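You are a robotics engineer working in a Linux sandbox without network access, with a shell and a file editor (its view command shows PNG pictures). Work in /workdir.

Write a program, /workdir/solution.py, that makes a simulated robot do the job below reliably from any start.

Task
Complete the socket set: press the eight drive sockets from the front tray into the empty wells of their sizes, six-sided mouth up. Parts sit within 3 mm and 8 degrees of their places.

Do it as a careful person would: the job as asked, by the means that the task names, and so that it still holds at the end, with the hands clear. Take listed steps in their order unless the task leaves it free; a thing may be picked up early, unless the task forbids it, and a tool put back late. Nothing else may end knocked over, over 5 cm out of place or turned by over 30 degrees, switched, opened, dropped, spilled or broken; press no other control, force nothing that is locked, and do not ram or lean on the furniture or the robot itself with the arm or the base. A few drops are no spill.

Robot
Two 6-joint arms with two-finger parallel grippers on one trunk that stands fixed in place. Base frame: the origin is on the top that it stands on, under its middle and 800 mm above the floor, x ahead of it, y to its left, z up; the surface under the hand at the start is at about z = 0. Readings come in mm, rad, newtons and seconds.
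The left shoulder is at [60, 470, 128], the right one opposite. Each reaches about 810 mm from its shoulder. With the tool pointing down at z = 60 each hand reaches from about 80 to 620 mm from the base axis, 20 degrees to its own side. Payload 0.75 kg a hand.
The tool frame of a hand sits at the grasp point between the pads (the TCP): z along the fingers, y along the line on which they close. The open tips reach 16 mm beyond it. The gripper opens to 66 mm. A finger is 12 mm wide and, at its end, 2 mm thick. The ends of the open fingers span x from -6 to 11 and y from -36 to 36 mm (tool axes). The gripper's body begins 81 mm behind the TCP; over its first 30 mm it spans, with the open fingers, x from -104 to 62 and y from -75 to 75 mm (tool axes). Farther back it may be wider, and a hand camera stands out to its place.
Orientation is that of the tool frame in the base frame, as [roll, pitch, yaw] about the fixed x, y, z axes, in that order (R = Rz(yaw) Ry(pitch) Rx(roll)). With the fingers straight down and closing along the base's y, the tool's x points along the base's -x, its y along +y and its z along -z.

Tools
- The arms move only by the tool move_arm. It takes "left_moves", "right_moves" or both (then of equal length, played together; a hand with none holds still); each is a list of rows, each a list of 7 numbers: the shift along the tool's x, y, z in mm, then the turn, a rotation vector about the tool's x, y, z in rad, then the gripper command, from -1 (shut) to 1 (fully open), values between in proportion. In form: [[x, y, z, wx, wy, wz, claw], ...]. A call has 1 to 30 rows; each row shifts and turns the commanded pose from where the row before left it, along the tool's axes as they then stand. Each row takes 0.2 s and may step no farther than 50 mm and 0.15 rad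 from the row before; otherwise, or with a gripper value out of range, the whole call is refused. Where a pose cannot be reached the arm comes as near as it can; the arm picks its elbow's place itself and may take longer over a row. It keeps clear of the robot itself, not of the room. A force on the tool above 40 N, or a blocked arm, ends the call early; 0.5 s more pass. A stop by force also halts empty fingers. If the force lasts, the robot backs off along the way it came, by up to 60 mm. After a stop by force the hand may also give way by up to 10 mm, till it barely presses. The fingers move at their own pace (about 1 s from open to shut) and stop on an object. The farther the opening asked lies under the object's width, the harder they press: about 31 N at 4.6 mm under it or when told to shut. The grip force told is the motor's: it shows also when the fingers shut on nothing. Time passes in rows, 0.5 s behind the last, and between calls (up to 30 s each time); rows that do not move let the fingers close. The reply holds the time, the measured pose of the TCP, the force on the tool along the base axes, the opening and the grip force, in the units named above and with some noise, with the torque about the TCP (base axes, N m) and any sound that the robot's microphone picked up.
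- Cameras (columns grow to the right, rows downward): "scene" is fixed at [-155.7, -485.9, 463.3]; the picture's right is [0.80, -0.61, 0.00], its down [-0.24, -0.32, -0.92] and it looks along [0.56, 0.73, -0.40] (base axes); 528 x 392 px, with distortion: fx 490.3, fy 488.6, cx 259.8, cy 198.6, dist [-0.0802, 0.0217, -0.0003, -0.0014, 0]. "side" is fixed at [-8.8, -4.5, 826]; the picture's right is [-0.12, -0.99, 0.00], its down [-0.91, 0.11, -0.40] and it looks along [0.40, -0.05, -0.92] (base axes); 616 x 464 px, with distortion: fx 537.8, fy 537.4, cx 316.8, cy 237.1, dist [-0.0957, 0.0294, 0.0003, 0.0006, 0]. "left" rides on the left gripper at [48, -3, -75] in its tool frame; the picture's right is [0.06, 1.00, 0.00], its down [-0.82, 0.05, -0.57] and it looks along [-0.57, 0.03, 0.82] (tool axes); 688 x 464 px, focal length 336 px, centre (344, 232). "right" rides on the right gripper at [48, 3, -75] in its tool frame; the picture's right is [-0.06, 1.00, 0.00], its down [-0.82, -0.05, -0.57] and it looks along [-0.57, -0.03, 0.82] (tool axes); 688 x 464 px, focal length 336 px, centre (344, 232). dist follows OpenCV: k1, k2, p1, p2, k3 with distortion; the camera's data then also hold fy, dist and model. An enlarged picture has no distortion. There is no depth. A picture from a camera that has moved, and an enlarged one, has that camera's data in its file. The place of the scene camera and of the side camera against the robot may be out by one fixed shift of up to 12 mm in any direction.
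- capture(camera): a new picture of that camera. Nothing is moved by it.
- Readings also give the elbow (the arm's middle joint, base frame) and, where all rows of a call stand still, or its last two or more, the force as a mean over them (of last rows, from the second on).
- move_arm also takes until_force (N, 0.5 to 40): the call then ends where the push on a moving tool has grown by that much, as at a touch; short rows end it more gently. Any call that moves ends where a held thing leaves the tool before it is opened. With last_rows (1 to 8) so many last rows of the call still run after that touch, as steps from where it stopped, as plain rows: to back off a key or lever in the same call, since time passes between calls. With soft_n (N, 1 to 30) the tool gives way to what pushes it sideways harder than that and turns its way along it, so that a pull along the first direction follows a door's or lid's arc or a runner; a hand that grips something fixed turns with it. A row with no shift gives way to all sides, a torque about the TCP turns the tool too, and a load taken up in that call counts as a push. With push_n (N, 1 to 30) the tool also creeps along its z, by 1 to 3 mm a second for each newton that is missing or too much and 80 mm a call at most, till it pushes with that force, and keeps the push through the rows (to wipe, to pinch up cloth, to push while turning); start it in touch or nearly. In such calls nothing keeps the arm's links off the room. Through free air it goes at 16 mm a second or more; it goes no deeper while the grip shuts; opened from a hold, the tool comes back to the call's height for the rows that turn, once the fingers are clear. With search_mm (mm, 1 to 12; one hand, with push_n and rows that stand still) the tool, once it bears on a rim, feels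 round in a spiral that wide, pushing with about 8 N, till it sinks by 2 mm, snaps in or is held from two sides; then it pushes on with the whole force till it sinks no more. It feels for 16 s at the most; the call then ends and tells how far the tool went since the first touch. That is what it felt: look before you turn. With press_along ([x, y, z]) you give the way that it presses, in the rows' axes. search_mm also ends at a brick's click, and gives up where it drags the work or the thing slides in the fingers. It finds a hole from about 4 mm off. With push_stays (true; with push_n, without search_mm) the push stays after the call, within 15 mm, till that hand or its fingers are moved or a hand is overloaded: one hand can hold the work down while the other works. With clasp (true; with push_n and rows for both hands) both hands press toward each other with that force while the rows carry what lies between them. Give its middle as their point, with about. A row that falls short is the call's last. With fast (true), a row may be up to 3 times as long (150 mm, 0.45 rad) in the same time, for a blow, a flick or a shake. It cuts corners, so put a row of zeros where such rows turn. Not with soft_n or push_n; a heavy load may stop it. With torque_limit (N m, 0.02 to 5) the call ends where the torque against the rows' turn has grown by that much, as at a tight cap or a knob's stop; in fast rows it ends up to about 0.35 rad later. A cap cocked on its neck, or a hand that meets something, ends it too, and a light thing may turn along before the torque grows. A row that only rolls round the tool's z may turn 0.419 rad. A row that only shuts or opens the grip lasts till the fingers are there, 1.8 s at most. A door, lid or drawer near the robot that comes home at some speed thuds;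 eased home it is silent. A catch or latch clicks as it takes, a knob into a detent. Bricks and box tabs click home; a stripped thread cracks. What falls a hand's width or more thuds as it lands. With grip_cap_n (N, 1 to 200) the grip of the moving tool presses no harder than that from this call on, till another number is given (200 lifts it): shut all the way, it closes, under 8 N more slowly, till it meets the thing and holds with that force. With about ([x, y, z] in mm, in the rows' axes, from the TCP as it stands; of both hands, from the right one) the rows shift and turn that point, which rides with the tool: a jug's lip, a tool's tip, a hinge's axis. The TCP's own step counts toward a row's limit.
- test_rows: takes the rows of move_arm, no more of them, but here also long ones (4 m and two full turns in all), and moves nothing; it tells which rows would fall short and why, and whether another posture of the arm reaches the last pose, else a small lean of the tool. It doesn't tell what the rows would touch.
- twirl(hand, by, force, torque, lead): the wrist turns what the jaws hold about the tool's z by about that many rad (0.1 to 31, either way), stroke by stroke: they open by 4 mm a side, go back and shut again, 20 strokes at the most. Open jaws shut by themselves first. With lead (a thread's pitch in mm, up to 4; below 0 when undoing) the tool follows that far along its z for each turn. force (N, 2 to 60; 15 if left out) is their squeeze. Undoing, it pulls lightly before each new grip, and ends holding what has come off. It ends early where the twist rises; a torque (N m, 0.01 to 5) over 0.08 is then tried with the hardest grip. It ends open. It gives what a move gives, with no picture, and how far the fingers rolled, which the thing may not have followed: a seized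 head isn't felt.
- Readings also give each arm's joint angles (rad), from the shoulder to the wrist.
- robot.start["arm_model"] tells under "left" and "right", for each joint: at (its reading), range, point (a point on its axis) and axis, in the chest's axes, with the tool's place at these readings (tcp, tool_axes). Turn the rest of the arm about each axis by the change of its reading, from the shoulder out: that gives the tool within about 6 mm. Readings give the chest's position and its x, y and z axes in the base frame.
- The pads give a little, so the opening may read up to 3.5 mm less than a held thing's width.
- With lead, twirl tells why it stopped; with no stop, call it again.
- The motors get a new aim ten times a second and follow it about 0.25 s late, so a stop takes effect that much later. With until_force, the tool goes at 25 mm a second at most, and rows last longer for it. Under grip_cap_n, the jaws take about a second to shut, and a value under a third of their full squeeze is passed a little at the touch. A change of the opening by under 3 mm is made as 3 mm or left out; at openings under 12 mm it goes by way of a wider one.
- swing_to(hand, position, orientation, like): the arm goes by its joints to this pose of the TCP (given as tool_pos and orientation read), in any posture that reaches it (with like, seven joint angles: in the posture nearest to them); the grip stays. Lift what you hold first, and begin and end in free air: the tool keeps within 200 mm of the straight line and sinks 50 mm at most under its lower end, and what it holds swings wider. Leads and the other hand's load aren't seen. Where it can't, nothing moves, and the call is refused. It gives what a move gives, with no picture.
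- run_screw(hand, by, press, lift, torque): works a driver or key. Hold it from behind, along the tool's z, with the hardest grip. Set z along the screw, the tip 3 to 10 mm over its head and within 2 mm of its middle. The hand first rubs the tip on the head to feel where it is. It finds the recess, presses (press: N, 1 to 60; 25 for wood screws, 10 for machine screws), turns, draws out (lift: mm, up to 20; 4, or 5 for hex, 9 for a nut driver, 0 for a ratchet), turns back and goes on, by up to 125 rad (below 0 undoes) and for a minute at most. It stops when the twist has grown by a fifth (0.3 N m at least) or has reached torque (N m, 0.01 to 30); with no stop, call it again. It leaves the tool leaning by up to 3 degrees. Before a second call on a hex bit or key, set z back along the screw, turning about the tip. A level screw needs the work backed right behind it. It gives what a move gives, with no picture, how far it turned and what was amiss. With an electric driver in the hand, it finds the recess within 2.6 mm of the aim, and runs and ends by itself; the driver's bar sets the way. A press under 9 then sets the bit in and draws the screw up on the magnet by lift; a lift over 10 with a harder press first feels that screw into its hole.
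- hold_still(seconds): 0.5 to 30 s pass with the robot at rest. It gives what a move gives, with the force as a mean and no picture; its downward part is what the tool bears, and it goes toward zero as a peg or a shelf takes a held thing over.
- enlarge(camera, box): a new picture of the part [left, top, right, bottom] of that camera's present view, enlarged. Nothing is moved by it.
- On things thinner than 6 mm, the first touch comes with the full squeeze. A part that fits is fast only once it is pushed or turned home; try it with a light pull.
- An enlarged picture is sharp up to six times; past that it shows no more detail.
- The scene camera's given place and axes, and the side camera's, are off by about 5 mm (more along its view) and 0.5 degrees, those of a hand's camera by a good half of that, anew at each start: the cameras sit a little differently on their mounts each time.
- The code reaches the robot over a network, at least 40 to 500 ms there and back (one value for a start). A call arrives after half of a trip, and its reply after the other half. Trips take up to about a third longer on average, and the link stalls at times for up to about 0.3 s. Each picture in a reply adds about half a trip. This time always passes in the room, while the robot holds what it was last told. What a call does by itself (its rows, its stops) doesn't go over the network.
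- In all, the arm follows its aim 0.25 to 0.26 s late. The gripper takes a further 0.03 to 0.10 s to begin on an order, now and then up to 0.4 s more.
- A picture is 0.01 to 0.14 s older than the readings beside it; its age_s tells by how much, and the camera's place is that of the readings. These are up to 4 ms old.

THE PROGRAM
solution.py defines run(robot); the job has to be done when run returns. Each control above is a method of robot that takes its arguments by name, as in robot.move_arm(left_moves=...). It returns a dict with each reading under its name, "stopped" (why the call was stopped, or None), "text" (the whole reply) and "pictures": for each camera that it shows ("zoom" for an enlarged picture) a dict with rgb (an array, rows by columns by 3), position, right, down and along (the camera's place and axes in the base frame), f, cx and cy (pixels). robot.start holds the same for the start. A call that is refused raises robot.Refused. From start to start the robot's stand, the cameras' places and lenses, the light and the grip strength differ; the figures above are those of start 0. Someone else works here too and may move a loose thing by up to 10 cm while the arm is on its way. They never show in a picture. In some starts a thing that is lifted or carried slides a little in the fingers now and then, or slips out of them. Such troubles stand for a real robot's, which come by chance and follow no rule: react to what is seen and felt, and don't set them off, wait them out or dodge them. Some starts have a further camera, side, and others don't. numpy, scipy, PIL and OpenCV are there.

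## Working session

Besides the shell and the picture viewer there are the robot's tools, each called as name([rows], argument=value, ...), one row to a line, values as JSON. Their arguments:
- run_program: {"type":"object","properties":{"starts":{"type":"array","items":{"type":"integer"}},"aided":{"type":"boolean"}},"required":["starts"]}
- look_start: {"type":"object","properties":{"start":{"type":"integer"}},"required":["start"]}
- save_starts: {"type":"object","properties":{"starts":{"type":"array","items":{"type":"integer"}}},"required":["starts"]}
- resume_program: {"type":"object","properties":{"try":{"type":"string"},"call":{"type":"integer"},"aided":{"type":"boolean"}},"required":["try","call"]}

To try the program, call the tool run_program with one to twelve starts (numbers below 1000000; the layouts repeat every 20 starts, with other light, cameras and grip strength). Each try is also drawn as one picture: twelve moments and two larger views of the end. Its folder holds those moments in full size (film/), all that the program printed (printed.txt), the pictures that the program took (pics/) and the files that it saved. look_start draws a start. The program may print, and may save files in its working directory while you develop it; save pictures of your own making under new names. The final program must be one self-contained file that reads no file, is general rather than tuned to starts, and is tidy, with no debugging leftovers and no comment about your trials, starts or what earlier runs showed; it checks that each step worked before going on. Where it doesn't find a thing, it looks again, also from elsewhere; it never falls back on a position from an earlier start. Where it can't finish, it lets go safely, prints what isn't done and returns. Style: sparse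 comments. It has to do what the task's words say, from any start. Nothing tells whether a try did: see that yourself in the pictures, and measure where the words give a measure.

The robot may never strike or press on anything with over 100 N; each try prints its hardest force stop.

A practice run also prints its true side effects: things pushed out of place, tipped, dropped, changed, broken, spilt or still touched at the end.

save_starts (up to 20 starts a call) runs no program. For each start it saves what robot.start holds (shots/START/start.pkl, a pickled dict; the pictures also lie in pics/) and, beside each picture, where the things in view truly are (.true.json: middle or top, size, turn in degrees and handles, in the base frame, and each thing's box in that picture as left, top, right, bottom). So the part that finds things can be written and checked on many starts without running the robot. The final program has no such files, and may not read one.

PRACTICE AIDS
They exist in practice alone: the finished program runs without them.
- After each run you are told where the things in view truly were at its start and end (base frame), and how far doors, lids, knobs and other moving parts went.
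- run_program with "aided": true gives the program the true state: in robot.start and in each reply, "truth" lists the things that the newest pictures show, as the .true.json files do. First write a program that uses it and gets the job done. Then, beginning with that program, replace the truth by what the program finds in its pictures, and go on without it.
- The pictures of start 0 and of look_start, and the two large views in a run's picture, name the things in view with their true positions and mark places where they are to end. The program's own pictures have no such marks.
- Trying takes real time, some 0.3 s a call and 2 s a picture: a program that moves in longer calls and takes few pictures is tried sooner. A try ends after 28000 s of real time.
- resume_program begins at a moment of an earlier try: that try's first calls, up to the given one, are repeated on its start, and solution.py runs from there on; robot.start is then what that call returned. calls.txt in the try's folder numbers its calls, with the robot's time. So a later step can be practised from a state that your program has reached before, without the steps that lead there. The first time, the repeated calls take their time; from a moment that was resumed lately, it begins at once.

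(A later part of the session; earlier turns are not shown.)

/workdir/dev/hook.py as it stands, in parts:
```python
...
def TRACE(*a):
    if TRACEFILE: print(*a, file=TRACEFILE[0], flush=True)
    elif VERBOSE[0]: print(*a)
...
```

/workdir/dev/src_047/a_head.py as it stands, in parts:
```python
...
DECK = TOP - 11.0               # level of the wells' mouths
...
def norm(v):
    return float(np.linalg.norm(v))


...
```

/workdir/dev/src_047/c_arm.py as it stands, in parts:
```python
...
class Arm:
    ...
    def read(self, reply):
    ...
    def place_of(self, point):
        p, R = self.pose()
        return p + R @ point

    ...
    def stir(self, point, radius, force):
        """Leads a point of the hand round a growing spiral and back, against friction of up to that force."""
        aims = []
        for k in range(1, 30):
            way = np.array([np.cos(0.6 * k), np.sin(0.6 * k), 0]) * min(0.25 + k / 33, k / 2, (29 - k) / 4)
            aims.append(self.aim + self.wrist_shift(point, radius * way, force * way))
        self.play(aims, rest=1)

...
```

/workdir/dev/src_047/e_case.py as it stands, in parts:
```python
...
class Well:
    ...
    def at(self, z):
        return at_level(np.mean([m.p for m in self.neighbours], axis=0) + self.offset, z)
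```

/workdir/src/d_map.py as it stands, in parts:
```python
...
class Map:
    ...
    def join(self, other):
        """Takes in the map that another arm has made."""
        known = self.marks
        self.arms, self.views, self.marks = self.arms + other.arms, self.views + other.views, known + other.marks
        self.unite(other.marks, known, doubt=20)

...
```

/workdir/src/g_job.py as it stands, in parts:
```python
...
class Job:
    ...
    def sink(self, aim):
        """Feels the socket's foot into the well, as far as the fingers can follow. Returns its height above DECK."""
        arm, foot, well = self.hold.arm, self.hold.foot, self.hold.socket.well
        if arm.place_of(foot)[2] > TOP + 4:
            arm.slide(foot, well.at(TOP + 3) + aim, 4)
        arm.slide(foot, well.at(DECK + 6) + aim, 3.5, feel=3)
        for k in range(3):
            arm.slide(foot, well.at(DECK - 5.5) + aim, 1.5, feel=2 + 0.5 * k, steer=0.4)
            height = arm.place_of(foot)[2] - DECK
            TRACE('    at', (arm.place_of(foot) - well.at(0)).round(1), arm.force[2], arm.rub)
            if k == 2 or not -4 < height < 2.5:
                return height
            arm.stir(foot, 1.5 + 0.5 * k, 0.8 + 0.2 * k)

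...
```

```bash
cd /workdir; ls runs | tail -15; cat dev/tr.sh; cat dev/tr2.sh; cat dev/hook.py; cat dev/full.py; grep -n -E "PICK|TRY|    at|SEAT|TROUBLE" runs/050_start66/trace.txt | cut -c1-220
```

```text
049_start43
049_start46
049_start47
050_start52
050_start53
050_start60
050_start61
050_start63
050_start64
050_start66
050_start67
050_start69
050_start70
050_start80
050_start81
# compact trace: sh dev/tr.sh RUN [all]
sed 's/np.float64//g; s/array//g; s/the socket of //; s/  */ /g' runs/$1/trace.txt | grep '^PICK\|TRY\|TROUBLE\|SEAT' | awk '/^PICK/{printf "\n%s %s %s %s L%s c%s:", $2,$3,$4,$6,$8,$NF; next} /TRY/{s=$0; sub(/.*foot /,"",s); sub(/tip z.*tilt/,"t",s); sub(/\(.*/,"",s); printf " %s", s; next} /SEAT/{printf " S%s", $3; next} {printf " !%s", substr($0,9,60)}'; echo
grep '^lying\|CENTRE\|STAND\|gripped\|locate\|settled\|  down\|TROUBLE\|^PICK' runs/$1/trace.txt | sed 's/np.float64//g; s/array//g; s/the socket of //; s/\(\.[0-9][0-9]\)[0-9]*/\1/g; s/  */ /g; s/\[ /[/g' | cut -c1-150


# ---- development harness
import pickle, time, traceback, os
np.set_printoptions(suppress=True, linewidth=200, precision=2)
class Rec:
    def __init__(s, robot):
        s._r, s.start, s.Refused, s.log = robot, robot.start, robot.Refused, []
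    def __getattr__(s, name):
        f = getattr(s._r, name)
        def call(**kw):
            rep = f(**kw); s.log.append((name, kw, rep)); return rep
        return call
    def save(s):
        pickle.dump((s.start, s.log), open('log.pkl', 'wb'))
class _P(pickle.Pickler):
    def persistent_id(s, o):
        if isinstance(o, Rec): return 'robot'
        if isinstance(o, type) and globals().get(o.__name__) is o and o.__name__ != 'Rotation': return 'class:' + o.__name__
        if isinstance(o, np.ndarray) and o.ndim >= 2 and o.shape[0] > 300 and o.shape[1] > 300: return 'image'
def keep(job, name):
    _P(open(name + '.job', 'wb')).dump(job); TRACE('kept', name, 'at call', len(job.robot.log))
def restore(robot, path):
    class U(pickle.Unpickler):
        def persistent_load(s, k):
            return robot if k == 'robot' else None if k == 'image' else globals()[k[6:]]
    return U(open(path, 'rb')).load()
def truth(robot, near):
    for n, k, rep in reversed(robot.log):
        if rep.get('truth'):
            ts = [t for t in rep['truth'] if 'socket' in t['name']]
            if not ts: return None
            t = min(ts, key=lambda t: norm(np.array(t['centre'])[:2] - near[:2]))
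            return {k: v for k, v in t.items() if k not in ('box', 'name')}

VERBOSE = [True]
def TRACE(*a):
    if TRACEFILE: print(*a, file=TRACEFILE[0], flush=True)
    elif VERBOSE[0]: print(*a)
TRACEFILE = []

ROBOT = [None]
def TRUTH(p):
    t = truth(ROBOT[0], p) if ROBOT[0] else None
    return t and (t['centre'], t['tilt'], t['size'][0])
def KEEP(job, name):
    if isinstance(job, list): pickle.dump([(v.gray.astype(np.float16), v.f, v.c, v.C, v.R) for v in job], open(name + '.pkl', 'wb'))
    else: keep(job, name)
_run = run
def run(robot):
    TRACEFILE.append(open('trace.txt', 'w'))
    robot = ROBOT[0] = Rec(robot)
    try:
        _run(robot)
    finally:
        robot.save()
23:PICK the socket of 12 x 25 mm left lean 21 [ 320.39 -117.76   32.76] call 123
43:    at [ 0.7  1.  32.5] 7.0 1.6300000000000001
45:  TRY 0 foot [0.7 0.8 5.5] tip z 45.1 tilt 4.5 None call 149
50:    at [ 0.9 -1.5 38.1] 6.8 1.6300000000000001
52:  TRY 1 foot [ 1.2 -1.6 11. ] tip z 50.5 tilt 3.4 None call 155
66:    at [-0.2 -1.2 27.5] 7.3 1.4483000000000001
67:    at [ 2.4 -2.4 27.4] 6.3 1.4483000000000001
68:    at [ 3.3 -2.3 27.4] 9.9 1.4483000000000001
70:  TRY 2 foot [ 3.3 -2.4  0.4] tip z 40.0 tilt 4.0 None call 172
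91:    at [-0.4  0.2 22.5] 4.5 2.24
93:  TRY 3 foot [-0.4  0.3 -5.8] tip z 34.9 tilt 5.6 None call 196
102:  SEAT level 38.2 (array([ 0.28, -0.23,  0.  ]), 'mid 5.19 5.79 oval 0.014 cover 0.92') None
104:PICK the socket of 25 x 30 mm left lean 7 [310.59 -66.14  37.8 ] call 209
130:    at [ 0.1 -0.1 21. ] -1.2 0.9132467400000005
132:  TRY 0 foot [-0.  -0.  -5.9] tip z 39.5 tilt 4.3 None call 241
145:  SEAT level 38.6 (array([ 0.47, -0.46,  0.  ]), 'mid 11.54 12.38 oval 0.008 cover 0.69') None
147:PICK the socket of 28 x 30 mm left lean 19 [313.67 105.55  37.74] call 258
172:    at [ 0.4 -0.9 27.3] 3.0 0.37482106750260047
177:    at [ 0.6  0.4 21.1] -1.8 0.37482106750260047
179:  TRY 0 foot [ 0.6  0.4 -5.6] tip z 38.0 tilt 4.7 None call 294
191:  SEAT level 39.2 (array([ 1.01, -0.36,  0.  ]), 'mid 13.31 14.22 oval 0.006 cover 0.88') None
193:PICK the socket of 20 x 27 mm left lean 0 [332.17 148.26  34.66] call 310
219:    at [ 0.5 -0.9 27. ] 5.9 1.9413600000000004
220:    at [-0.3  0.3 21.7] -0.1 1.9413600000000004
222:  TRY 0 foot [-0.2  0.3 -5.2] tip z 38.6 tilt 4.8 None call 343
233:  SEAT level 38.6 (array([ 0.49, -0.3 ,  0.  ]), 'mid 8.87 9.87 oval 0.008 cover 0.90') None
235:PICK the socket of 14 x 27 mm left lean 0 [329.07 -23.43  34.76] call 358
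265:    at [-0.4  0.8 19.2] -0.5 1.2067537997600004
267:  TRY 0 foot [-0.5  0.8 -7.7] tip z 33.4 tilt 6.0 None call 394
278:  SEAT level 38.4 (array([0.07, 0.21, 0.  ]), 'mid 6.19 6.94 oval 0.008 cover 0.96') None
280:PICK the socket of 14 x 25 mm right lean 9 [331.1   62.41  32.71] call 409
304:    at [ 0.4 -0.4 27.3] 3.4 1.2175800000000006
308:    at [-0.6 -0.4 21.7] 0.2 1.2175800000000006
310:  TRY 0 foot [-0.1 -0.3 -5.2] tip z 37.0 tilt 5.2 None call 444
320:  SEAT level 38.0 (array([0.52, 0.43, 0.  ]), 'mid 6.34 7.13 oval 0.004 cover 0.94') None
322:PICK the socket of 18 x 27 mm right lean 0 [ 309.61 -152.01   34.7 ] call 458
351:    at [ 0.6  0.3 21.6] 0.9 0.3007577000000001
353:  TRY 0 foot [ 0.5  0.3 -5.6] tip z 37.5 tilt 4.8 None call 493
364:  SEAT level 38.0 (array([0.81, 0.66, 0.  ]), 'mid 8.09 8.89 oval 0.008 cover 0.85') None
366:PICK the socket of 22 x 30 mm right lean 12 [311.65  19.69  37.63] call 508
394:    at [ 0.  -0.6 22. ] -0.6 1.465
396:  TRY 0 foot [ 0.1 -0.7 -5.4] tip z 37.0 tilt 4.5 None call 542
408:  SEAT level 38.7 (array([1.13, 0.69, 0.  ]), 'mid 10.43 11.14 oval 0.009 cover 0.67') None
```

```bash
cd /workdir; cat src/f_hold.py; sed -n 1,200p src/e_case.py
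```

```text
# ---------------------------------------------------------------- loose sockets

class Socket:
    """A socket that is to be fitted: top is the middle of its rim, and normal points out of its mouth."""

    def __init__(self, size, top, normal=UP, mark=None):
        self.size, self.top, self.normal, self.mark = np.array(size), top, normal, mark
        self.radius, self.length = size
        self.bore, self.well = self.radius - 1.2, None

    @property
    def middle(self):
        return self.top - self.length / 2 * self.normal

    def __str__(self):
        return 'the socket of %.0f x %.0f mm' % (2 * self.radius, self.length)


def lying_curves(view, centres, axis, radius, stations):
    """The two sides of lying cylinders as that camera sees them, and the near halves of rings round them."""
    side = unit(np.cross(view.C - centres, axis))[:, None]
    line = np.linspace(-0.9, 0.9, 8)[:, None] * max(stations) * axis
    a = np.linspace(0.35, np.pi - 0.35, 8)[:, None]
    arc = radius * (np.cos(a) * side + np.sin(a) * np.cross(axis, side))
    curves = [line + radius * side, line - radius * side] + [arc + t * axis for t in stations]
    return centres[:, None, None] + np.stack(curves, 1)


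def lying_scores(views, centres, angles, radius, stations, blur):
    """How clearly the pictures show each of those curves, for each angle and centre."""
    total, count = np.zeros((len(angles), len(centres), 2 + len(stations))), np.zeros((len(centres), 1))
    for view in views:
        px = view.f / (view.C[2] - FLOOR)
        slopes, shown = image_slopes(view, blur * px), view.shows(centres, 10 * px)
        count[shown] += 1
        for k, angle in enumerate(angles):
            uv = view.project(lying_curves(view, centres[shown], level_way(angle), radius, stations))
            total[k, shown] += edge_strength(slopes, uv, np.gradient(uv, axis=2)).mean(2)
    return total / np.maximum(count, 1.5)


def find_lying(views, places, size):
    """The likeliest socket of that size that lies at one of the places on the tray's floor, and its score."""
    radius, half = size[0] * 1.02, size[1] / 2

    def outline(centres, angles, blur):
        scores = (lying_scores(views, centres, angles, radius, (-half, half), blur) + 0.05).prod(2) ** 0.25 - 0.05
        return scores.max(0), angles[scores.argmax(0)]

    places, found = places + radius * UP, []
    rough, angles = outline(places, np.arange(16) * np.pi / 16, 1.0)
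    for _ in range(5):
        i = rough.argmax()
        near = places[i] + grid(np.arange(-2, 2.1, 0.5), np.arange(-2, 2.1, 0.5), [0.0])
        fine, turns = outline(near, angles[i] + np.arange(-4, 5) * 0.035, 0.5)
        found.append((fine.max(), near[fine.argmax()], turns[fine.argmax()]))
        rough[np.linalg.norm(places - places[i], axis=1) < 5] = 0
    score, middle, angle = max(found, key=lambda f: f[0])
    grooves = half - np.arange(2.0, 4.1, 0.25)          # a groove runs round the foot
    rings = lying_scores(views, middle[None], [angle], radius, np.r_[-grooves, grooves], 0.25)[0, 0, 2:]
    normal = level_way(angle) * (1 if rings.argmax() < len(grooves) else -1)
    TRACE('lying', size.round(1), middle.round(1), normal, 'score %.2f' % score, 'rings', rings, [(round(f[0], 2), f[1][:2].round()) for f in found if norm(f[1] - middle) > 15][:1])
    return score, Socket(size, middle + half * normal, normal)


def outline_scores(view, slopes, centres, axes, radius, half):
    """How clearly a picture shows the two sides of cylinders, and the three half rings of their ends in sight."""
    sight = view.C - centres
    axes = (axes * np.sign((sight * axes).sum(1, keepdims=True)))[:, None]
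    side = unit(np.cross(sight[:, None], axes))
    line, a = np.linspace(-0.9, 0.9, 8)[:, None] * half * axes, np.linspace(0.35, np.pi - 0.35, 8)[:, None]
    arc = radius * (np.cos(a) * side + np.sin(a) * np.cross(axes, side))
    curves = [line + radius * side, line - radius * side, arc - half * axes, arc + half * axes, half * axes - arc]
    uv = view.project(centres[:, None, None] + np.stack(curves, 1))
    return edge_strength(slopes, uv, np.gradient(uv, axis=2)).mean(2)


def find_tumbled(views, places, size, posts):
    """The likeliest socket of that size at any slant about one of the places, clear of the posts, and its score."""
    rng, radius, half = np.random.default_rng(0), 1.03 * size[0], size[1] / 2
    centres = rng.choice(places, 100000) + rng.uniform(-2, 2, (100000, 3))
    axes = unit(rng.normal(size=centres.shape))
    for k, blur in enumerate((1.3, 1.0, 0.8, 0.6, 0.5, 0.4, 0.3)):
        if k:
            jitter = blur * rng.normal(size=(2, 20, len(centres), 3)) * (np.arange(20) > 0)[:, None, None]
            centres, axes = (centres + jitter[0]).reshape(-1, 3), unit(axes + 0.09 * jitter[1]).reshape(-1, 3)
        parts = 0
        for view in views:
            slopes = image_slopes(view, blur * view.f / norm(places[0] - view.C))
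            parts = parts + np.vstack([outline_scores(view, slopes, centres[i:i + 5000], axes[i:i + 5000], radius, half)
                                       for i in range(0, len(centres), 5000)])
        scores = ((parts / len(views) + 0.05).prod(1) ** 0.2 - 0.05) * (distances(centres, posts) > size[0] / 2)
        best = np.argsort(-scores)[:max(1000 >> k, 30)]
        centres, axes = centres[best], axes[best]
    normal = axes[0] * np.sign(axes[0, 2])
    TRACE('   tumbled', size.round(1), centres[0], normal, 'score %.2f' % scores.max())
    return scores.max(), Socket(size, centres[0] + half * normal, normal)


class Hold:
    """Where a socket sits in the frame of the fingers: the middle of its rim, and its axis towards the foot."""

    def __init__(self, arm, socket, top, axis):
        self.arm, self.socket, self.top, self.axis = arm, socket, top, axis

    @property
    def foot(self):
        return self.top + self.socket.length * self.axis

    def tilt(self):
        return np.arccos(-(self.arm.pose()[1] @ self.axis)[2])

    def picture(self, zoom=None):
        arm, zoom = self.arm, zoom or (4.0 if self.socket.radius < 11 else 3.0)
        return arm.picture(arm.place_of(self.top), zoom).posed(*arm.mount())

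    def calibrate(self):
        """Measures the hold while the socket still stands where it was."""
        socket, view, (p, R) = self.socket, self.picture(), self.arm.pose()
        normal = R.T @ socket.normal
        guess = (R.T @ (socket.top - p)) * [1, 0, 1]
        a, b = plane_axes(normal)
        centres = guess + grid(np.arange(-4, 4.1, 0.4), np.arange(-2, 2.1, 0.4)) @ [a, b]
        best = centres[rim_scores(view, socket.radius, centres, normal, 0.5).argmax()]
        rim = trace_rim(view, best, socket.radius, normal, 0.9, n=96)
        TRACE('   calibrate', guess, best, rim and (rim.centre, rim.outer, socket.radius, rim.cover, rim.oval))
        if not rim or abs(rim.outer - socket.radius) > 0.7 or rim.oval > 0.05:
            return False
        self.top, self.axis, socket.radius = rim.centre, unit(-normal * [1, 0, 1]), rim.outer
        slopes = image_slopes(view, view.f / 600)
        socket.bore = max(rim.outer - np.arange(0.7, 2.0, 0.05),
                          key=lambda r: circle_scores(view, slopes, r, self.top, normal))
        return True

    def locate(self, span, depth):
        """Finds the rim near where it is expected, whether or not the fingers hold the socket yet."""
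        view, socket = self.picture(2.5), self.socket
        sight, slopes = unit(self.top - view.C), image_slopes(view, view.f / 400)
        across = np.arange(-span, span + 0.01, 0.4)
        tops = self.top + grid(across, across, np.arange(-depth, depth + 0.01, 1.5)) @ [*plane_axes(sight), sight]
        scores = sum(circle_scores(view, slopes, r, tops, self.axis) for r in (socket.radius, socket.bore)) / 2
        TRACE('   locate', tops[scores.argmax()] - self.top, 'score %.2f' % scores.max(), 'call', len(self.arm.robot.log))
        if scores.max() > 0.3:
            self.top = tops[scores.argmax()]
        return scores.max() > 0.3

    def measure(self):
        """The socket may have slid along its axis, or have swung about the middle of the grip."""
        view, found, socket = self.picture(), [], self.socket
        slopes = image_slopes(view, view.f / 600)
        depth = (TIP - self.top[2]) / self.axis[2] / 2
        for swing in np.arange(-30, 31) * 0.02:
            axis = turn([0, swing, 0]) @ self.axis
            tops = self.top + depth * self.axis + np.arange(-depth - 9, depth + 2, 0.15)[:, None] * axis
            scores = sum(circle_scores(view, slopes, r, tops, axis) for r in (socket.radius, socket.bore)) / 2
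            found.append((scores.max() * (0.93 if swing else 1), tops[scores.argmax()], axis))
        score, top, axis = max(found, key=lambda f: f[0])
        TRACE('   held', top, np.degrees(axis[0]).round(1), 'score %.2f unswung %.2f' % (score, found[30][0]), self.arm.width)
        if score > 0.4:
            self.top, self.axis = top, axis
        return score > 0.4

    def upright(self, yaw):
        """The attitude with that yaw in which the socket is vertical."""
        return attitude(yaw) @ turn_onto(self.axis, UP)


# ---------------------------------------------------------------- the case

def best_line(points, direction):
    """The line near that direction through most of the points: (point, direction, members)."""
    best = np.zeros(len(points), bool)
    for i, p in enumerate(points):
        for q in points[:i]:
            if norm(q - p) > 60 and abs(unit(q - p) @ direction) > 0.9:
                d = unit(q - p)
                near = np.abs((points - p) @ [-d[1], d[0]]) < 3.5
                if near.sum() > best.sum():
                    best = near
    if best.sum() < 5:
        return None
    middle = points[best].mean(0)
    d = np.linalg.svd(points[best] - middle)[2][0]
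    return middle, d * np.sign(d @ direction), best


class Case:
    """The seated sockets stand in three rows round the tray: left, back and right."""

    def __init__(self, marks):
        marks = [m for m in marks if len(m.seen) >= 2 and abs(m.p[2] - TOP) < 3]
        P = np.array([m.p[:2] for m in marks]).reshape(-1, 2)
        one = best_line(P, np.array([1.0, 0.0]))
        other = one and best_line(P[np.abs(P[:, 1] - one[0][1]) > 150], one[1])
        if not other:
            raise Trouble('the side rows of the case were not found')
        self.ahead = unit(one[1] + other[1])
        self.left = np.array([-self.ahead[1], self.ahead[0]])
        self.sides = sorted([one[0] @ self.left, other[0] @ self.left])
        local = self.local(P)
        between = (local[:, 1] > self.sides[0] + 20) & (local[:, 1] < self.sides[1] - 20)
        rows = P[between & (local[:, 0] > np.median(local[~between, 0]) + 60)]
        back = best_line(rows, self.left)
        if not back:
            raise Trouble('the back row of the case was not found')
        self.back = back[0] @ self.ahead
        self.seated = sorted((m for m in marks if abs(self.inset(m.p)) < 9), key=lambda m: self.bearing(m.p))

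    def local(self, p):
        return np.asarray(p)[..., :2] @ np.column_stack([self.ahead, self.left])

    def place(self, x, y, z):
        return at_level(x * self.ahead + y * self.left, z)

    def tray(self, x=0.0, y=0.0, height=0.0):
        """A place given from the middle of the tray's floor."""
        return self.place(self.back - 190 + x, np.mean(self.sides) + y, FLOOR + height)

    def room(self, P):
        """How far points lie inside the tray's sloping walls."""
        return (TRAY - np.abs(self.local(P - self.tray()))).min(-1) + 0.12 * (P[..., 2] - FLOOR)

    def inset(self, p):
        """How far a point lies inside the three rows."""
        x, y = self.local(p)
        return min(self.back - x, y - self.sides[0], self.sides[1] - y)

    def outward(self, p):
        """The way across the row that is nearest to a point, out of the case."""
        x, y = self.local(p)
        nearest = np.argmin([self.back - x, y - self.sides[0], self.sides[1] - y])
        return at_level((self.ahead, -self.left, self.left)[nearest], 0)

    def bearing(self, p):
        x, y = self.local(p)
        return np.arctan2(y - np.mean(self.sides), x - self.back + 200)

    def gaps(self):
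        """Places in the rows that are wide enough for a well: (middle, width, the two neighbours)."""
        found = []
        for a, b in zip(self.seated, self.seated[1:]):
            d = b.p - a.p
            width = norm(d) - a.outer - b.outer
            if 13 < width < 45:
                found.append((at_level(a.p + unit(d) * (a.outer + width / 2), DECK), width, (a, b)))
        return found


SPOKES = np.array([[np.cos(a), np.sin(a), 0] for a in np.arange(72) * np.pi / 36])


def lifted(view, P, z):
    """Where the lines of sight to the points pass the level z."""
    return (P + (view.C - P) * ((z - P[..., 2:]) / (view.C[2] - P[..., 2:])))[..., :2]


def distances(P, posts):
    """How far each point stays outside upright sockets, given by the middles and the radii of their rims."""
    least = np.full(len(P), np.inf)
    for top, radius in posts:
        least = np.minimum(least, np.maximum(np.linalg.norm((P - top)[:, :2], axis=1) - radius, P[:, 2] - top[2]))
    return least


def find_circle(views, guess, span, radii, sign, visible, scale=4.0):
    """The best level circle near guess that is brighter outside (sign 1) or inside (-1): score, middle, radius."""
    half = span + radii.max() + 2
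    lo, steps = guess[:2] - half, np.arange(-span, span + 0.1, 0.5)
    middles = grid(steps, steps) + guess[:2]
    ij = np.rint((middles[:, None, None] + radii[:, None, None] * SPOKES[:, :2] - lo) * scale).astype(int)
    i, j = ij[..., 0], ij[..., 1]
    score, count = 0, 20
    for view in views:
        flat = cv2.GaussianBlur(np.log(view.flatten(guess[2], lo, lo + 2 * half, scale) + 8), (0, 0), 1.6)
        gx, gy = (g[i, j] for g in np.gradient(flat, 1 / scale))
        plane = np.dstack([*(lo[:, None, None] + np.indices(flat.shape) / scale), np.full(flat.shape, guess[2])])
        ok = visible(view, plane)[i, j]
        edge = sign * (gx * SPOKES[:, 0] + gy * SPOKES[:, 1]) - np.abs(gx * SPOKES[:, 1] - gy * SPOKES[:, 0])
        score, count = score + (ok * np.tanh(np.maximum(edge, 0) / 0.3)).sum(-1), count + ok.sum(-1)
    score = score / count
    i, k = np.unravel_index(score.argmax(), score.shape)
    return score.max(), at_level(middles[i], guess[2]), radii[k]


def refine_circle(views, c, r, sign, visible, spread):
    """Middle and radius to a fraction of a pixel; the level may change by about spread."""
    off, level, pull = np.arange(-1.5, 1.5, 0.05), c[2], (0.3 / spread) ** 2
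    for window in (1.0, 0.7, 0.5):
        A, b = [], []
        for view in views:
            profile = view.sample(c + SPOKES[:, None] * (r + off)[:, None])
            i, height = peaks(sign * gaussian_filter1d(profile, 5, axis=1, order=1) / 0.05, np.abs(off) < window)
            d = c + r * SPOKES - view.C
            ok = (height > 2) & visible(view, view.C + d)
            A.append(np.column_stack([SPOKES[:, :2], -(d * SPOKES).sum(1) / d[:, 2], np.ones(len(d))])[ok])
            b.append((off[0] + 0.05 * i)[ok])
        A, b, x = np.vstack(A), np.concatenate(b), np.zeros(4)
        for _ in range(8):
            w = 1 / (1 + ((b - A @ x) / 0.25) ** 2) ** 2
            x = np.linalg.solve(A.T @ (A * w[:, None]) + np.diag([0.01, 0.01, pull, 0.01]),
                                A.T @ (w * b) + [0, 0, pull * (level - c[2]), 0])
        c, r = c + x[:3], r + x[3]
    return c, r


class Well:
    """An empty well, measured by the edges of its mouth and floor and kept relative to its two neighbours."""

    def __init__(self, views, gap, seated):
        middle, width, self.neighbours = gap
        posts = [m for m in seated if norm(m.p - middle) < 60]

        def in_sight(view, P):
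            return np.all([np.linalg.norm(lifted(view, P, z) - m.p[:2], axis=-1) > m.outer + 1.3
                           for m in posts for z in (DECK + 1, DECK + 6, TOP)], axis=0)

        def through_mouth(view, P):
            return in_sight(view, P) & (np.linalg.norm(lifted(view, P, DECK) - mouth[:2], axis=-1) < wide - 1)

        self.mouth_score, mouth, wide = find_circle(views, middle, 5, np.arange(-4, 2, 0.4) + width / 2, 1, in_sight)
        mouth, wide = refine_circle(views, mouth, wide, 1, in_sight, 0.01)
        self.floor_score, floor, radius = max(
            (find_circle(views, at_level(mouth, z), 1.5, np.arange(wide - 4.8, wide - 1.5, 0.3), -1, through_mouth)
             for z in np.arange(-30, -23, 1.5) + TOP), key=lambda found: found[0])
        floor, self.radius = refine_circle(views, floor, radius, -1, through_mouth, 2.0)
        self.depth = TOP - floor[2] + 0.8
        self.offset = floor - np.mean([m.p for m in self.neighbours], axis=0)
        self.takes, self.filled, self.sought, self.tries = None, False, False, 0
        self.score = min(self.mouth_score + 0.1, self.floor_score) * (norm((floor - mouth)[:2]) < 2)

    def at(self, z):
        return at_level(np.mean([m.p for m in self.neighbours], axis=0) + self.offset, z)
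```

```bash
cd /workdir; cat > dev/w1.py <<'E'
import glob,re,numpy as np
for f in sorted(glob.glob('runs/0[345]*_start*/trace.txt')):
    run=f.split('/')[1]
    if not run.startswith(('034','046','050')): continue
    seq=[];name=''
    for l in open(f):
        if l.startswith('PICK'): name=' '.join(l.split()[4:7])+' '+l.split()[8]
        if l.startswith('    at'):
            v=[float(x) for x in re.findall(r'-?\d+\.?\d*',l.split(']')[0])]
            seq.append((v[0],v[1],round(v[2]-27,1)))
        if l.startswith('  TRY'):
            if len(seq)>1 and max(np.hypot(s[0],s[1]) for s in seq)>1.9 or seq and seq[-1][2]>2.5: print(run,name,l.split()[1],seq)
            seq=[]
E
python dev/w1.py
```

```text
034_start20 14 x 27 left 0 [(-3.1, 0.5, 5.6)]
034_start20 14 x 27 left 1 [(-3.2, 0.8, 5.4)]
034_start20 14 x 27 left 2 [(-2.8, 0.8, 5.5)]
034_start20 14 x 27 left 3 [(-3.2, 0.9, 5.6)]
034_start20 14 x 27 left 4 [(-0.8, -0.4, 5.5)]
034_start20 14 x 27 left 5 [(-1.1, -1.6, 1.1), (-2.6, -1.4, 1.0), (-0.3, -1.6, 0.9)]
034_start20 14 x 27 left 6 [(-1.3, -0.0, 5.2)]
034_start23 14 x 25 right 0 [(0.3, 0.4, 0.6), (0.9, -0.4, 0.3), (3.1, -0.1, 0.4)]
034_start23 14 x 25 right 1 [(-0.3, 1.3, 0.5), (1.7, 1.7, 0.4), (2.0, 2.5, 0.3)]
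034_start24 14 x 27 left 0 [(-0.2, 0.5, 4.6)]
034_start24 20 x 27 left 2 [(0.9, -1.7, 2.8)]
034_start24 25 x 30 left 0 [(1.1, -0.5, 3.2)]
034_start25 11 x 25 left 0 [(0.2, 1.2, 5.3)]
034_start25 25 x 30 left 0 [(0.6, -0.2, 0.4), (-0.2, -1.9, -6.3)]
034_start25 20 x 27 left 0 [(-0.1, -0.2, -0.2), (0.6, -1.9, -5.2)]
034_start26 18 x 27 right 0 [(1.5, 1.4, -0.1), (1.6, 0.2, -6.2)]
034_start26 14 x 25 right 0 [(-0.5, -1.2, 4.8)]
034_start26 22 x 30 right 0 [(0.5, -0.8, 0.4), (-0.6, 4.0, 0.4), (1.8, -0.6, -7.5)]
034_start27 14 x 27 left 0 [(-0.8, 1.5, 5.2)]
034_start27 14 x 27 left 1 [(-0.6, 1.0, 5.1)]
034_start27 14 x 27 left 2 [(0.6, -2.2, 0.5), (0.2, -0.1, -7.3)]
034_start27 25 x 30 left 0 [(0.3, -0.6, 3.6)]
034_start27 25 x 30 left 1 [(-0.1, -0.3, 3.9)]
034_start27 19 x 27 left 0 [(0.8, -0.0, 3.5)]
034_start27 28 x 30 right 0 [(1.9, 0.6, 3.6)]
034_start27 14 x 25 right 0 [(-0.0, -1.2, 4.8)]
034_start27 14 x 25 right 1 [(0.3, 1.7, 9.0)]
034_start27 14 x 25 right 4 [(-0.1, 1.7, -0.8), (-0.5, 3.6, -0.9), (1.9, 3.6, -1.2)]
034_start27 18 x 27 right 0 [(0.2, 0.0, 3.7)]
034_start27 18 x 27 right 1 [(-0.4, -0.5, 3.6)]
034_start27 11 x 25 left 0 [(1.3, 0.8, 5.8)]
034_start28 25 x 30 left 0 [(0.4, 0.4, 0.4), (1.4, 1.3, -5.4)]
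034_start28 14 x 27 left 0 [(0.2, 1.4, 4.7)]
034_start28 12 x 25 left 0 [(0.3, 1.0, 4.9)]
034_start29 25 x 30 left 0 [(1.8, -0.7, -0.2), (2.6, -0.2, -1.1), (2.1, 2.1, -4.0)]
034_start29 14 x 25 right 0 [(-0.2, -0.3, 5.3)]
034_start29 14 x 25 right 1 [(1.0, 0.3, 0.2), (1.9, 0.8, 0.0), (2.1, 0.9, -0.4)]
034_start29 14 x 25 right 2 [(-1.9, -0.2, 0.8), (-1.2, -0.3, -6.8)]
034_start29 22 x 30 right 0 [(0.8, 0.5, 0.6), (2.1, -1.6, -6.8)]
034_start29 19 x 27 left 0 [(-1.0, 1.2, 0.4), (1.8, 0.8, -5.1)]
034_start29 25 x 30 left 0 [(0.9, -0.4, 0.8), (1.9, 1.1, -6.5)]
034_start31 20 x 27 left 0 [(-0.3, 0.7, 3.9)]
034_start31 14 x 27 left 0 [(-1.1, 1.2, 4.4)]
034_start31 12 x 25 left 0 [(-0.9, 0.9, 5.0)]
034_start31 14 x 25 right 0 [(-0.1, -0.9, 5.5)]
034_start32 28 x 30 left 0 [(1.5, -0.5, 4.0)]
034_start32 25 x 30 left 0 [(0.7, 0.3, 2.8)]
034_start32 25 x 30 left 1 [(0.5, -1.3, 3.1)]
034_start32 14 x 25 right 0 [(-0.4, -1.6, 5.9)]
046_start27 22 x 30 right 0 [(1.1, 0.6, 4.3)]
046_start27 14 x 25 right 0 [(-0.2, -0.9, 5.8)]
046_start27 11 x 25 left 0 [(0.3, 0.5, 5.2)]
046_start34 25 x 30 left 0 [(2.1, -0.9, 3.2)]
046_start34 28 x 30 left 0 [(1.9, -0.7, 2.9)]
046_start34 12 x 25 left 0 [(0.7, 0.6, 5.2)]
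046_start34 12 x 25 left 1 [(1.4, -1.1, 0.1), (2.2, -1.0, 0.0), (0.6, -0.1, -5.8)]
046_start34 14 x 25 right 0 [(-0.7, -1.1, 4.6)]
046_start34 14 x 25 right 1 [(-0.2, 2.0, -0.3), (0.5, 0.2, -5.3)]
046_start34 18 x 27 right 0 [(1.3, 0.3, 4.1)]
046_start35 19 x 27 left 0 [(1.5, -0.0, 3.9)]
046_start35 28 x 30 left 0 [(1.0, -0.3, 3.5)]
046_start35 28 x 30 left 1 [(-0.4, -1.5, 0.3), (-0.3, -0.1, -1.0), (0.5, 3.4, -4.6)]
046_start35 14 x 27 left 0 [(-0.0, 0.7, 5.2)]
046_start35 14 x 25 right 0 [(0.4, -1.5, 4.9)]
046_start35 22 x 30 right 0 [(1.5, 0.9, 4.5)]
046_start35 18 x 27 right 0 [(0.9, 0.8, 4.3)]
046_start36 14 x 27 left 0 [(-0.2, 0.5, 4.8)]
046_start36 14 x 25 right 0 [(-0.4, -1.3, 6.0)]
046_start37 25 x 30 left 0 [(1.0, 0.2, 3.7)]
046_start37 19 x 27 left 0 [(1.0, -0.5, 3.6)]
046_start37 11 x 25 left 0 [(0.1, 1.0, 5.7)]
046_start37 14 x 25 right 0 [(0.6, 0.4, 10.2)]
046_start37 14 x 25 right 2 [(-1.8, 0.8, 0.4), (-2.1, 0.4, -1.1), (-2.0, -0.2, -5.2)]
046_start38 25 x 30 left 0 [(1.2, -0.1, 3.7)]
046_start38 14 x 27 left 0 [(-0.7, 0.9, 4.4)]
046_start38 20 x 27 left 0 [(1.3, -0.4, 3.5)]
046_start38 14 x 25 right 0 [(-1.0, -1.3, 5.2)]
050_start52 19 x 27 left 0 [(1.6, -0.6, 3.2)]
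050_start52 11 x 25 left 0 [(0.1, 1.4, 4.9)]
050_start53 11 x 25 left 0 [(-0.1, 0.8, 4.8)]
050_start53 11 x 25 left 1 [(0.0, -1.1, -0.5), (2.0, -1.6, -0.6), (3.1, -1.4, -0.6)]
050_start60 28 x 30 left 0 [(1.3, -1.6, -0.3), (0.2, 1.2, -6.0)]
050_start60 20 x 27 left 0 [(1.0, -1.7, -0.3), (0.8, -0.9, -5.1)]
050_start61 28 x 30 right 0 [(2.0, 0.7, 3.9)]
050_start61 18 x 27 right 0 [(1.5, 0.3, 5.1)]
050_start61 11 x 25 left 0 [(-0.0, 1.0, 5.4)]
050_start63 14 x 25 right 0 [(-0.4, -1.2, 5.1)]
050_start63 22 x 30 right 0 [(2.3, 0.1, 3.9)]
050_start64 12 x 25 left 0 [(-0.3, 1.4, 5.2)]
050_start66 12 x 25 left 0 [(0.7, 1.0, 5.5)]
050_start66 12 x 25 left 1 [(0.9, -1.5, 11.1)]
050_start66 12 x 25 left 2 [(-0.2, -1.2, 0.5), (2.4, -2.4, 0.4), (3.3, -2.3, 0.4)]
050_start67 14 x 27 left 0 [(0.2, 0.9, 4.5)]
050_start67 28 x 30 right 0 [(2.0, 1.1, 3.9)]
050_start67 28 x 30 right 1 [(0.4, 0.5, 3.6)]
050_start67 28 x 30 right 2 [(-1.9, 0.4, 1.1), (-0.4, -0.7, -5.7)]
050_start67 14 x 25 right 2 [(-1.3, -0.7, -0.3), (-2.0, -0.2, -5.5)]
050_start67 22 x 30 right 0 [(0.7, 0.1, 3.9)]
050_start67 11 x 25 left 0 [(-0.3, 1.0, 4.6)]
050_start69 25 x 30 left 0 [(2.0, -0.8, 3.6)]
050_start69 14 x 25 right 0 [(0.4, -0.2, 0.2), (1.5, 0.1, -0.3), (2.0, -0.7, -1.0)]
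050_start70 28 x 30 right 0 [(1.2, -0.1, 3.5)]
050_start70 11 x 25 left 0 [(0.0, 0.5, 5.1)]
050_start80 22 x 30 right 0 [(0.7, 2.3, 0.5), (0.3, -0.7, -8.9)]
050_start81 28 x 30 right 0 [(1.2, 0.4, 3.7)]
```

```bash
cd /workdir; cp -r src dev/src_050; python - <<'E'
p='src/g_job.py'
s=open(p).read()
old=s[s.index("            height = arm.place_of(foot)[2] - DECK\n"):s.index("            arm.stir(foot")]
new='''            off = arm.place_of(foot) - well.at(DECK)
            TRACE('    at', (arm.place_of(foot) - well.at(0)).round(1), arm.force[2], arm.rub)
            strayed = k > 0 and norm(off[:2]) > 2.3
            if k == 2 or strayed or not -4 < off[2] < 2.5:
                return off[2]
'''
s=s.replace(old,new)
open(p,'w').write(s)
E
cat src/d_map.py; grep -n -B12 -A3 "TROUBLE" runs/050_start60/trace.txt | cut -c1-200; ls runs/050_start60 | head -40
```

```text
# ---------------------------------------------------------------- the map

VIEW_SPREAD = np.array([0.25] * 3 + [0.002] * 3)    # what the error model leaves unexplained in a camera pose


class Mark:
    """A level socket rim: middle p and mid-line radius; its height is expected at level, give or take spread."""

    def __init__(self, p, mid, level=TOP - 1, spread=2.5):
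        self.p, self.mid, self.level, self.spread = np.array(p, float), mid, level, spread
        self.seen = []
        self.present = True

    def shows_in(self, view):
        return any(v is view for v, _ in self.seen)

    @property
    def outer(self):
        return self.mid + float(np.median([rim.wall for _, rim in self.seen])) / 2


def rim_misfit(C, R, rays, middles, p, mid, f):
    """Misfits of rays to level circles, in units of their noise, with slopes for the camera and the circle."""
    d, dm = (np.einsum('...ij,...j->...i', R, r) for r in (rays, middles))
    t = (p[..., 2] - C[..., 2]) / d[:, 2]
    spoke = unit(d[:, :2] / -d[:, 2:] - dm[..., :2] / -dm[..., 2:])
    m = np.column_stack([spoke, -(spoke * d[:, :2]).sum(1) / d[:, 2]])
    noise = t * np.hypot(0.25 / f, 0.0003) * np.linalg.norm(m, axis=1)
    r = (((C + d * t[:, None] - p)[:, :2] * spoke).sum(1) - mid) / noise
    m = m / noise[:, None] + np.outer(r / (t * d[:, 2]), UP)
    return r, np.column_stack([m, np.cross(d * t[:, None], m), -m, -1 / noise])


class Map:
    def __init__(self, arms):
        self.arms, self.views, self.marks = arms, [], []

    def add(self, view, pairs):
        if view not in self.views:
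            self.views.append(view)
        for mark, rim in pairs:
            mark.seen.append((view, rim))
            if mark not in self.marks:
                self.marks.append(mark)

    def adjust(self, rounds=3):
        """Gauss-Newton over the arms' errors, the camera poses and the marks."""
        views, marks, ne = self.views, self.marks, len(ERROR_SPREAD)
        index = {view: i for i, view in enumerate(views)}
        sights = [(index[view], j, rim.middle, rim.rays[::2])
                  for j, mark in enumerate(marks) for view, rim in mark.seen]
        if not sights:
            return
        rays = np.vstack([s[3] for s in sights])
        vi, mi, middles = (np.concatenate([[s[k]] * len(s[3]) for s in sights]) for k in range(3))
        v0 = ne * len(self.arms)
        m0 = v0 + 6 * len(views)
        size = m0 + 4 * len(marks)
        columns = np.hstack([v0 + 6 * vi[:, None] + np.arange(6), m0 + 4 * mi[:, None] + np.arange(4)])
        for k in range(rounds):
            r, J = rim_misfit(np.array([v.C for v in views])[vi], np.array([v.R for v in views])[vi], rays, middles,
                              np.array([m.p for m in marks])[mi], np.array([m.mid for m in marks])[mi],
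                              np.array([v.f for v in views])[vi])
            soft = 1.5 * 3.0 ** max(rounds - 3 - k, 0)
            w = 1 / np.sqrt(1 + (r / soft) ** 2)
            J = sparse.csr_matrix(((J * w[:, None]).ravel(), columns.ravel(), np.arange(len(r) + 1) * 10),
                                  (len(r), size))
            H, g = (J.T @ J).toarray(), J.T @ (w * r)

            def tie(cols, slopes, misfit):
                H[np.ix_(cols, cols)] += slopes.T @ slopes
                g[cols] += slopes.T @ misfit

            for a, arm in enumerate(self.arms):
                tie(a * ne + np.arange(ne), np.diag(1 / ERROR_SPREAD), arm.errors / ERROR_SPREAD)
                if arm.true_lens is not None:
                    tie(a * ne + np.arange(30, 33), np.eye(3), arm.lens + arm.errors[30:33] - arm.true_lens)
            for i, view in enumerate(views):
                C, R, slopes = view.arm.camera(view.q, slopes=True)
                cols = np.r_[self.arms.index(view.arm) * ne + np.arange(ne), v0 + 6 * i + np.arange(6)]
                tie(cols, np.hstack([-slopes, np.eye(6)]) / VIEW_SPREAD[:, None],
                    np.r_[view.C - C, turn_of(view.R @ R.T)] / VIEW_SPREAD)
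            for j, mark in enumerate(marks):
                tie(m0 + 4 * j + np.arange(4), np.diag([0.01, 0.01, 1 / mark.spread, 0.01]),
                    np.array([0, 0, (mark.p[2] - mark.level) / mark.spread, 0]))
            step = -cho_solve(cho_factor(H), g)
            for arm, d in zip(self.arms, step[:v0].reshape(-1, ne)):
                arm.errors += d
            for view, d in zip(views, step[v0:m0].reshape(-1, 6)):
                view.C, view.R = view.C + d[:3], turn(d[3:]) @ view.R
            for mark, d in zip(marks, step[m0:].reshape(-1, 4)):
                mark.p, mark.mid = mark.p + d[:3], mark.mid + d[3]
        last = views[-1]
        C, R = last.arm.camera(last.q)
        last.arm.fix = np.r_[last.C - C, turn_of(last.R @ R.T)]

    def weed(self):
        """Drops double marks, and the sightings that do not fit. Tells whether there were any of those."""
        dropped = False
        for mark in self.marks:
            misfit = [np.median(np.abs(rim_misfit(v.C, v.R, rim.rays, rim.middle, mark.p, mark.mid, v.f)[0]))
                      for v, rim in mark.seen]
            if misfit and max(misfit) > 1.6:
                del mark.seen[int(np.argmax(misfit))]
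                dropped = True
        kept = []
        for mark in sorted(self.marks, key=lambda m: -len(m.seen)):
            if mark.seen and not any(mark.present and m.present and norm(m.p - mark.p) < m.mid for m in kept):
                kept.append(mark)
        self.marks = kept
        return dropped

    def explore(self, view, doubt, within=lambda p: True):
        """Takes in a picture whose pose may be out by about doubt: finds its rims and ties them to known marks."""
        shown = [m for m in self.marks if m.shows_in(view)]
        known = [m for m in self.marks if m.present and m not in shown]
        rims = [rim for rim in find_rims(view, TOP - 1)
                if within(rim.centre) and all(norm(view.on_plane(rim.middle, m.p) - m.p) > m.mid for m in shown)]
        fresh = [Mark(rim.centre, rim.mid) for rim in rims]
        self.add(view, zip(fresh, rims))
        self.adjust(4)
        self.unite(fresh, known, doubt)

    def join(self, other):
        """Takes in the map that another arm has made."""
        known = self.marks
        self.arms, self.views, self.marks = self.arms + other.arms, self.views + other.views, known + other.marks
        self.unite(other.marks, known, doubt=20)

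    def unite(self, fresh, known, doubt):
        for new, old in match_marks(fresh, known, doubt):
            old.seen += new.seen
            self.marks.remove(new)
        self.adjust(6)
        while self.weed():
            self.adjust(2)

    def retrace(self, view):
        """Looks for the known marks that a picture should show. Returns how far off each was found."""
        misses = []
        for mark in self.marks:
            if mark.present and view.shows(mark.p, -5) and norm(mark.p - view.C) < 300 and not mark.shows_in(view):
                rim = trace_rim(view, mark.p, mark.outer, reach=1.8)
                if (rim and rim.cover > 0.5 and rim.both > 0.3 and rim.oval < 0.04 and rim.bright > 90
                        and abs(rim.mid - mark.mid) < 0.25 + 0.02 * mark.mid and norm(rim.centre - mark.p) < 2.5):
                    self.add(view, [(mark, rim)])
                    misses.append(norm(rim.centre - mark.p))
        return misses

    def complete(self, views):
        for view in views:
            self.retrace(view)
        self.adjust(2)
        while self.weed():
            self.adjust(2)

    def track(self, view):
        """Takes in a picture whose pose is nearly known. Returns the marks that it shows."""
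        for _ in range(2):
            misses = self.retrace(view)
            if not misses:
                break
            self.adjust(4 if max(misses) > 0.8 else 2)
        if self.weed():
            self.adjust(2)
        return [m for m in self.marks if m.shows_in(view)]


def match_marks(fresh, known, doubt):
    """Pairs of marks that are the same rim, under the likeliest small shift, turn and scaling."""
    if not fresh or not known:
        return []
    a, b = (np.array([m.p[0] + 1j * m.p[1] for m in marks]) for marks in (fresh, known))
    ra, rb = (np.array([m.mid for m in marks]) for marks in (fresh, known))
    alike = np.abs(ra[:, None] - rb) < 0.35 + 0.004 * doubt * rb + 0.02 * rb
    best = (-np.inf, [])
    seeds = [(i, b[j] - a[i]) for i, j in zip(*np.nonzero(alike & (np.abs(a[:, None] - b) < 3 * doubt)))]
    for i, shift in seeds + [(0, 0j)]:
        moved, twist = a + shift, 0j
        for _ in range(3):
            gap = np.abs(moved[:, None] - b)
            near = np.where(alike, gap, 99.0).argmin(1)
            hit = np.where(alike, gap, 99.0).min(1) < 4.5
            if hit.any():
                x, y = a[hit] - a[hit].mean(), b[near[hit]] - a[hit]
                shift = y.mean()
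                twist = (np.conj(x) * (y - shift)).sum() / ((np.abs(x) ** 2).sum() + (250 / doubt) ** 2)
                moved = a + shift + twist * (a - a[hit].mean())
        clash = ~hit & (gap < ra[:, None] + rb).any(1)
        score = 3 * (1 - (np.abs(moved - b[near])[hit] / 6) ** 2).sum() - 2 * clash.sum() - abs(shift / doubt) ** 2
        if score > best[0]:
            best = (score, [(fresh[k], known[near[k]]) for k in np.nonzero(hit)[0]])
    return best[1]


342-      z 58.5 off [-1.1  1.1] rub 1.5 [-0.6 -1.1  0.3] [-1. 12.  2. -4. -1.  0.]
343-      z 51.8 off [-0.5  0.1] rub 1.5 [-0.8  0.7  0.9] [-1. 10.  2. -3. -1.  1.]
344-      z 47.1 off [-0.2  0.6] rub 1.5 [-1.8 -0.7  1.4] [-0. 14.  1. -5.  0.  0.]
345-      z 41.6 off [-0.6 -0.1] rub 1.5 [-0.9 -0.2  1.7] [ 0. 12.  1. -8. -2.  0.]
346-      z 39.3 off [-0.4  0.1] rub 1.5 [-0.7 -0.4  1.5] [ 0. 14.  1. -9. -2.  1.]
347-      z 38.3 off [-0.1  0.5] rub 1.5 [-2.9 -1.7  6.3] [-2. 20.  1. -6. -3.  0.]
348-      z 38.2 off [-0.2  0.8] rub 1.5 [-5.4 -3.4 12.5] [-2. 26.  3. -9. -8.  2.]
349-      z 61.2 off [1.5 0.9] rub 1.5 [ 2.3  1.6 -1. ] [-2. -7.  4. -5. -2.  2.]
350-  SEAT level 38.2 (array([-0.21, -0.39,  0.  ]), 'mid 6.40 7.08 oval 0.021 cover 0.79') None
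351-kept pick499 at call 499
352-PICK the socket of 22 x 30 mm right lean 14 [310.76  20.28  38.09] call 499
353-   grasp 0.0 14.0 11.600000000000001
354:TROUBLE the socket of 22 x 30 mm is not where it was call 502
355-kept trouble502 at call 502
356-   overhead right 150 0 [0.76 0.35 1.39 0.22 1.59 0.75]
357-   overhead right 85 0 [0.85 0.52 1.11 0.24 1.68 0.86]
calls.txt
film
film.png
log.pkl
pick129.job
pick177.job
pick243.job
pick294.job
pick341.job
pick396.job
pick450.job
pick499.job
pick522.job
pics
printed.txt
solution.py
trace.txt
trouble502.job
wells129.job
```

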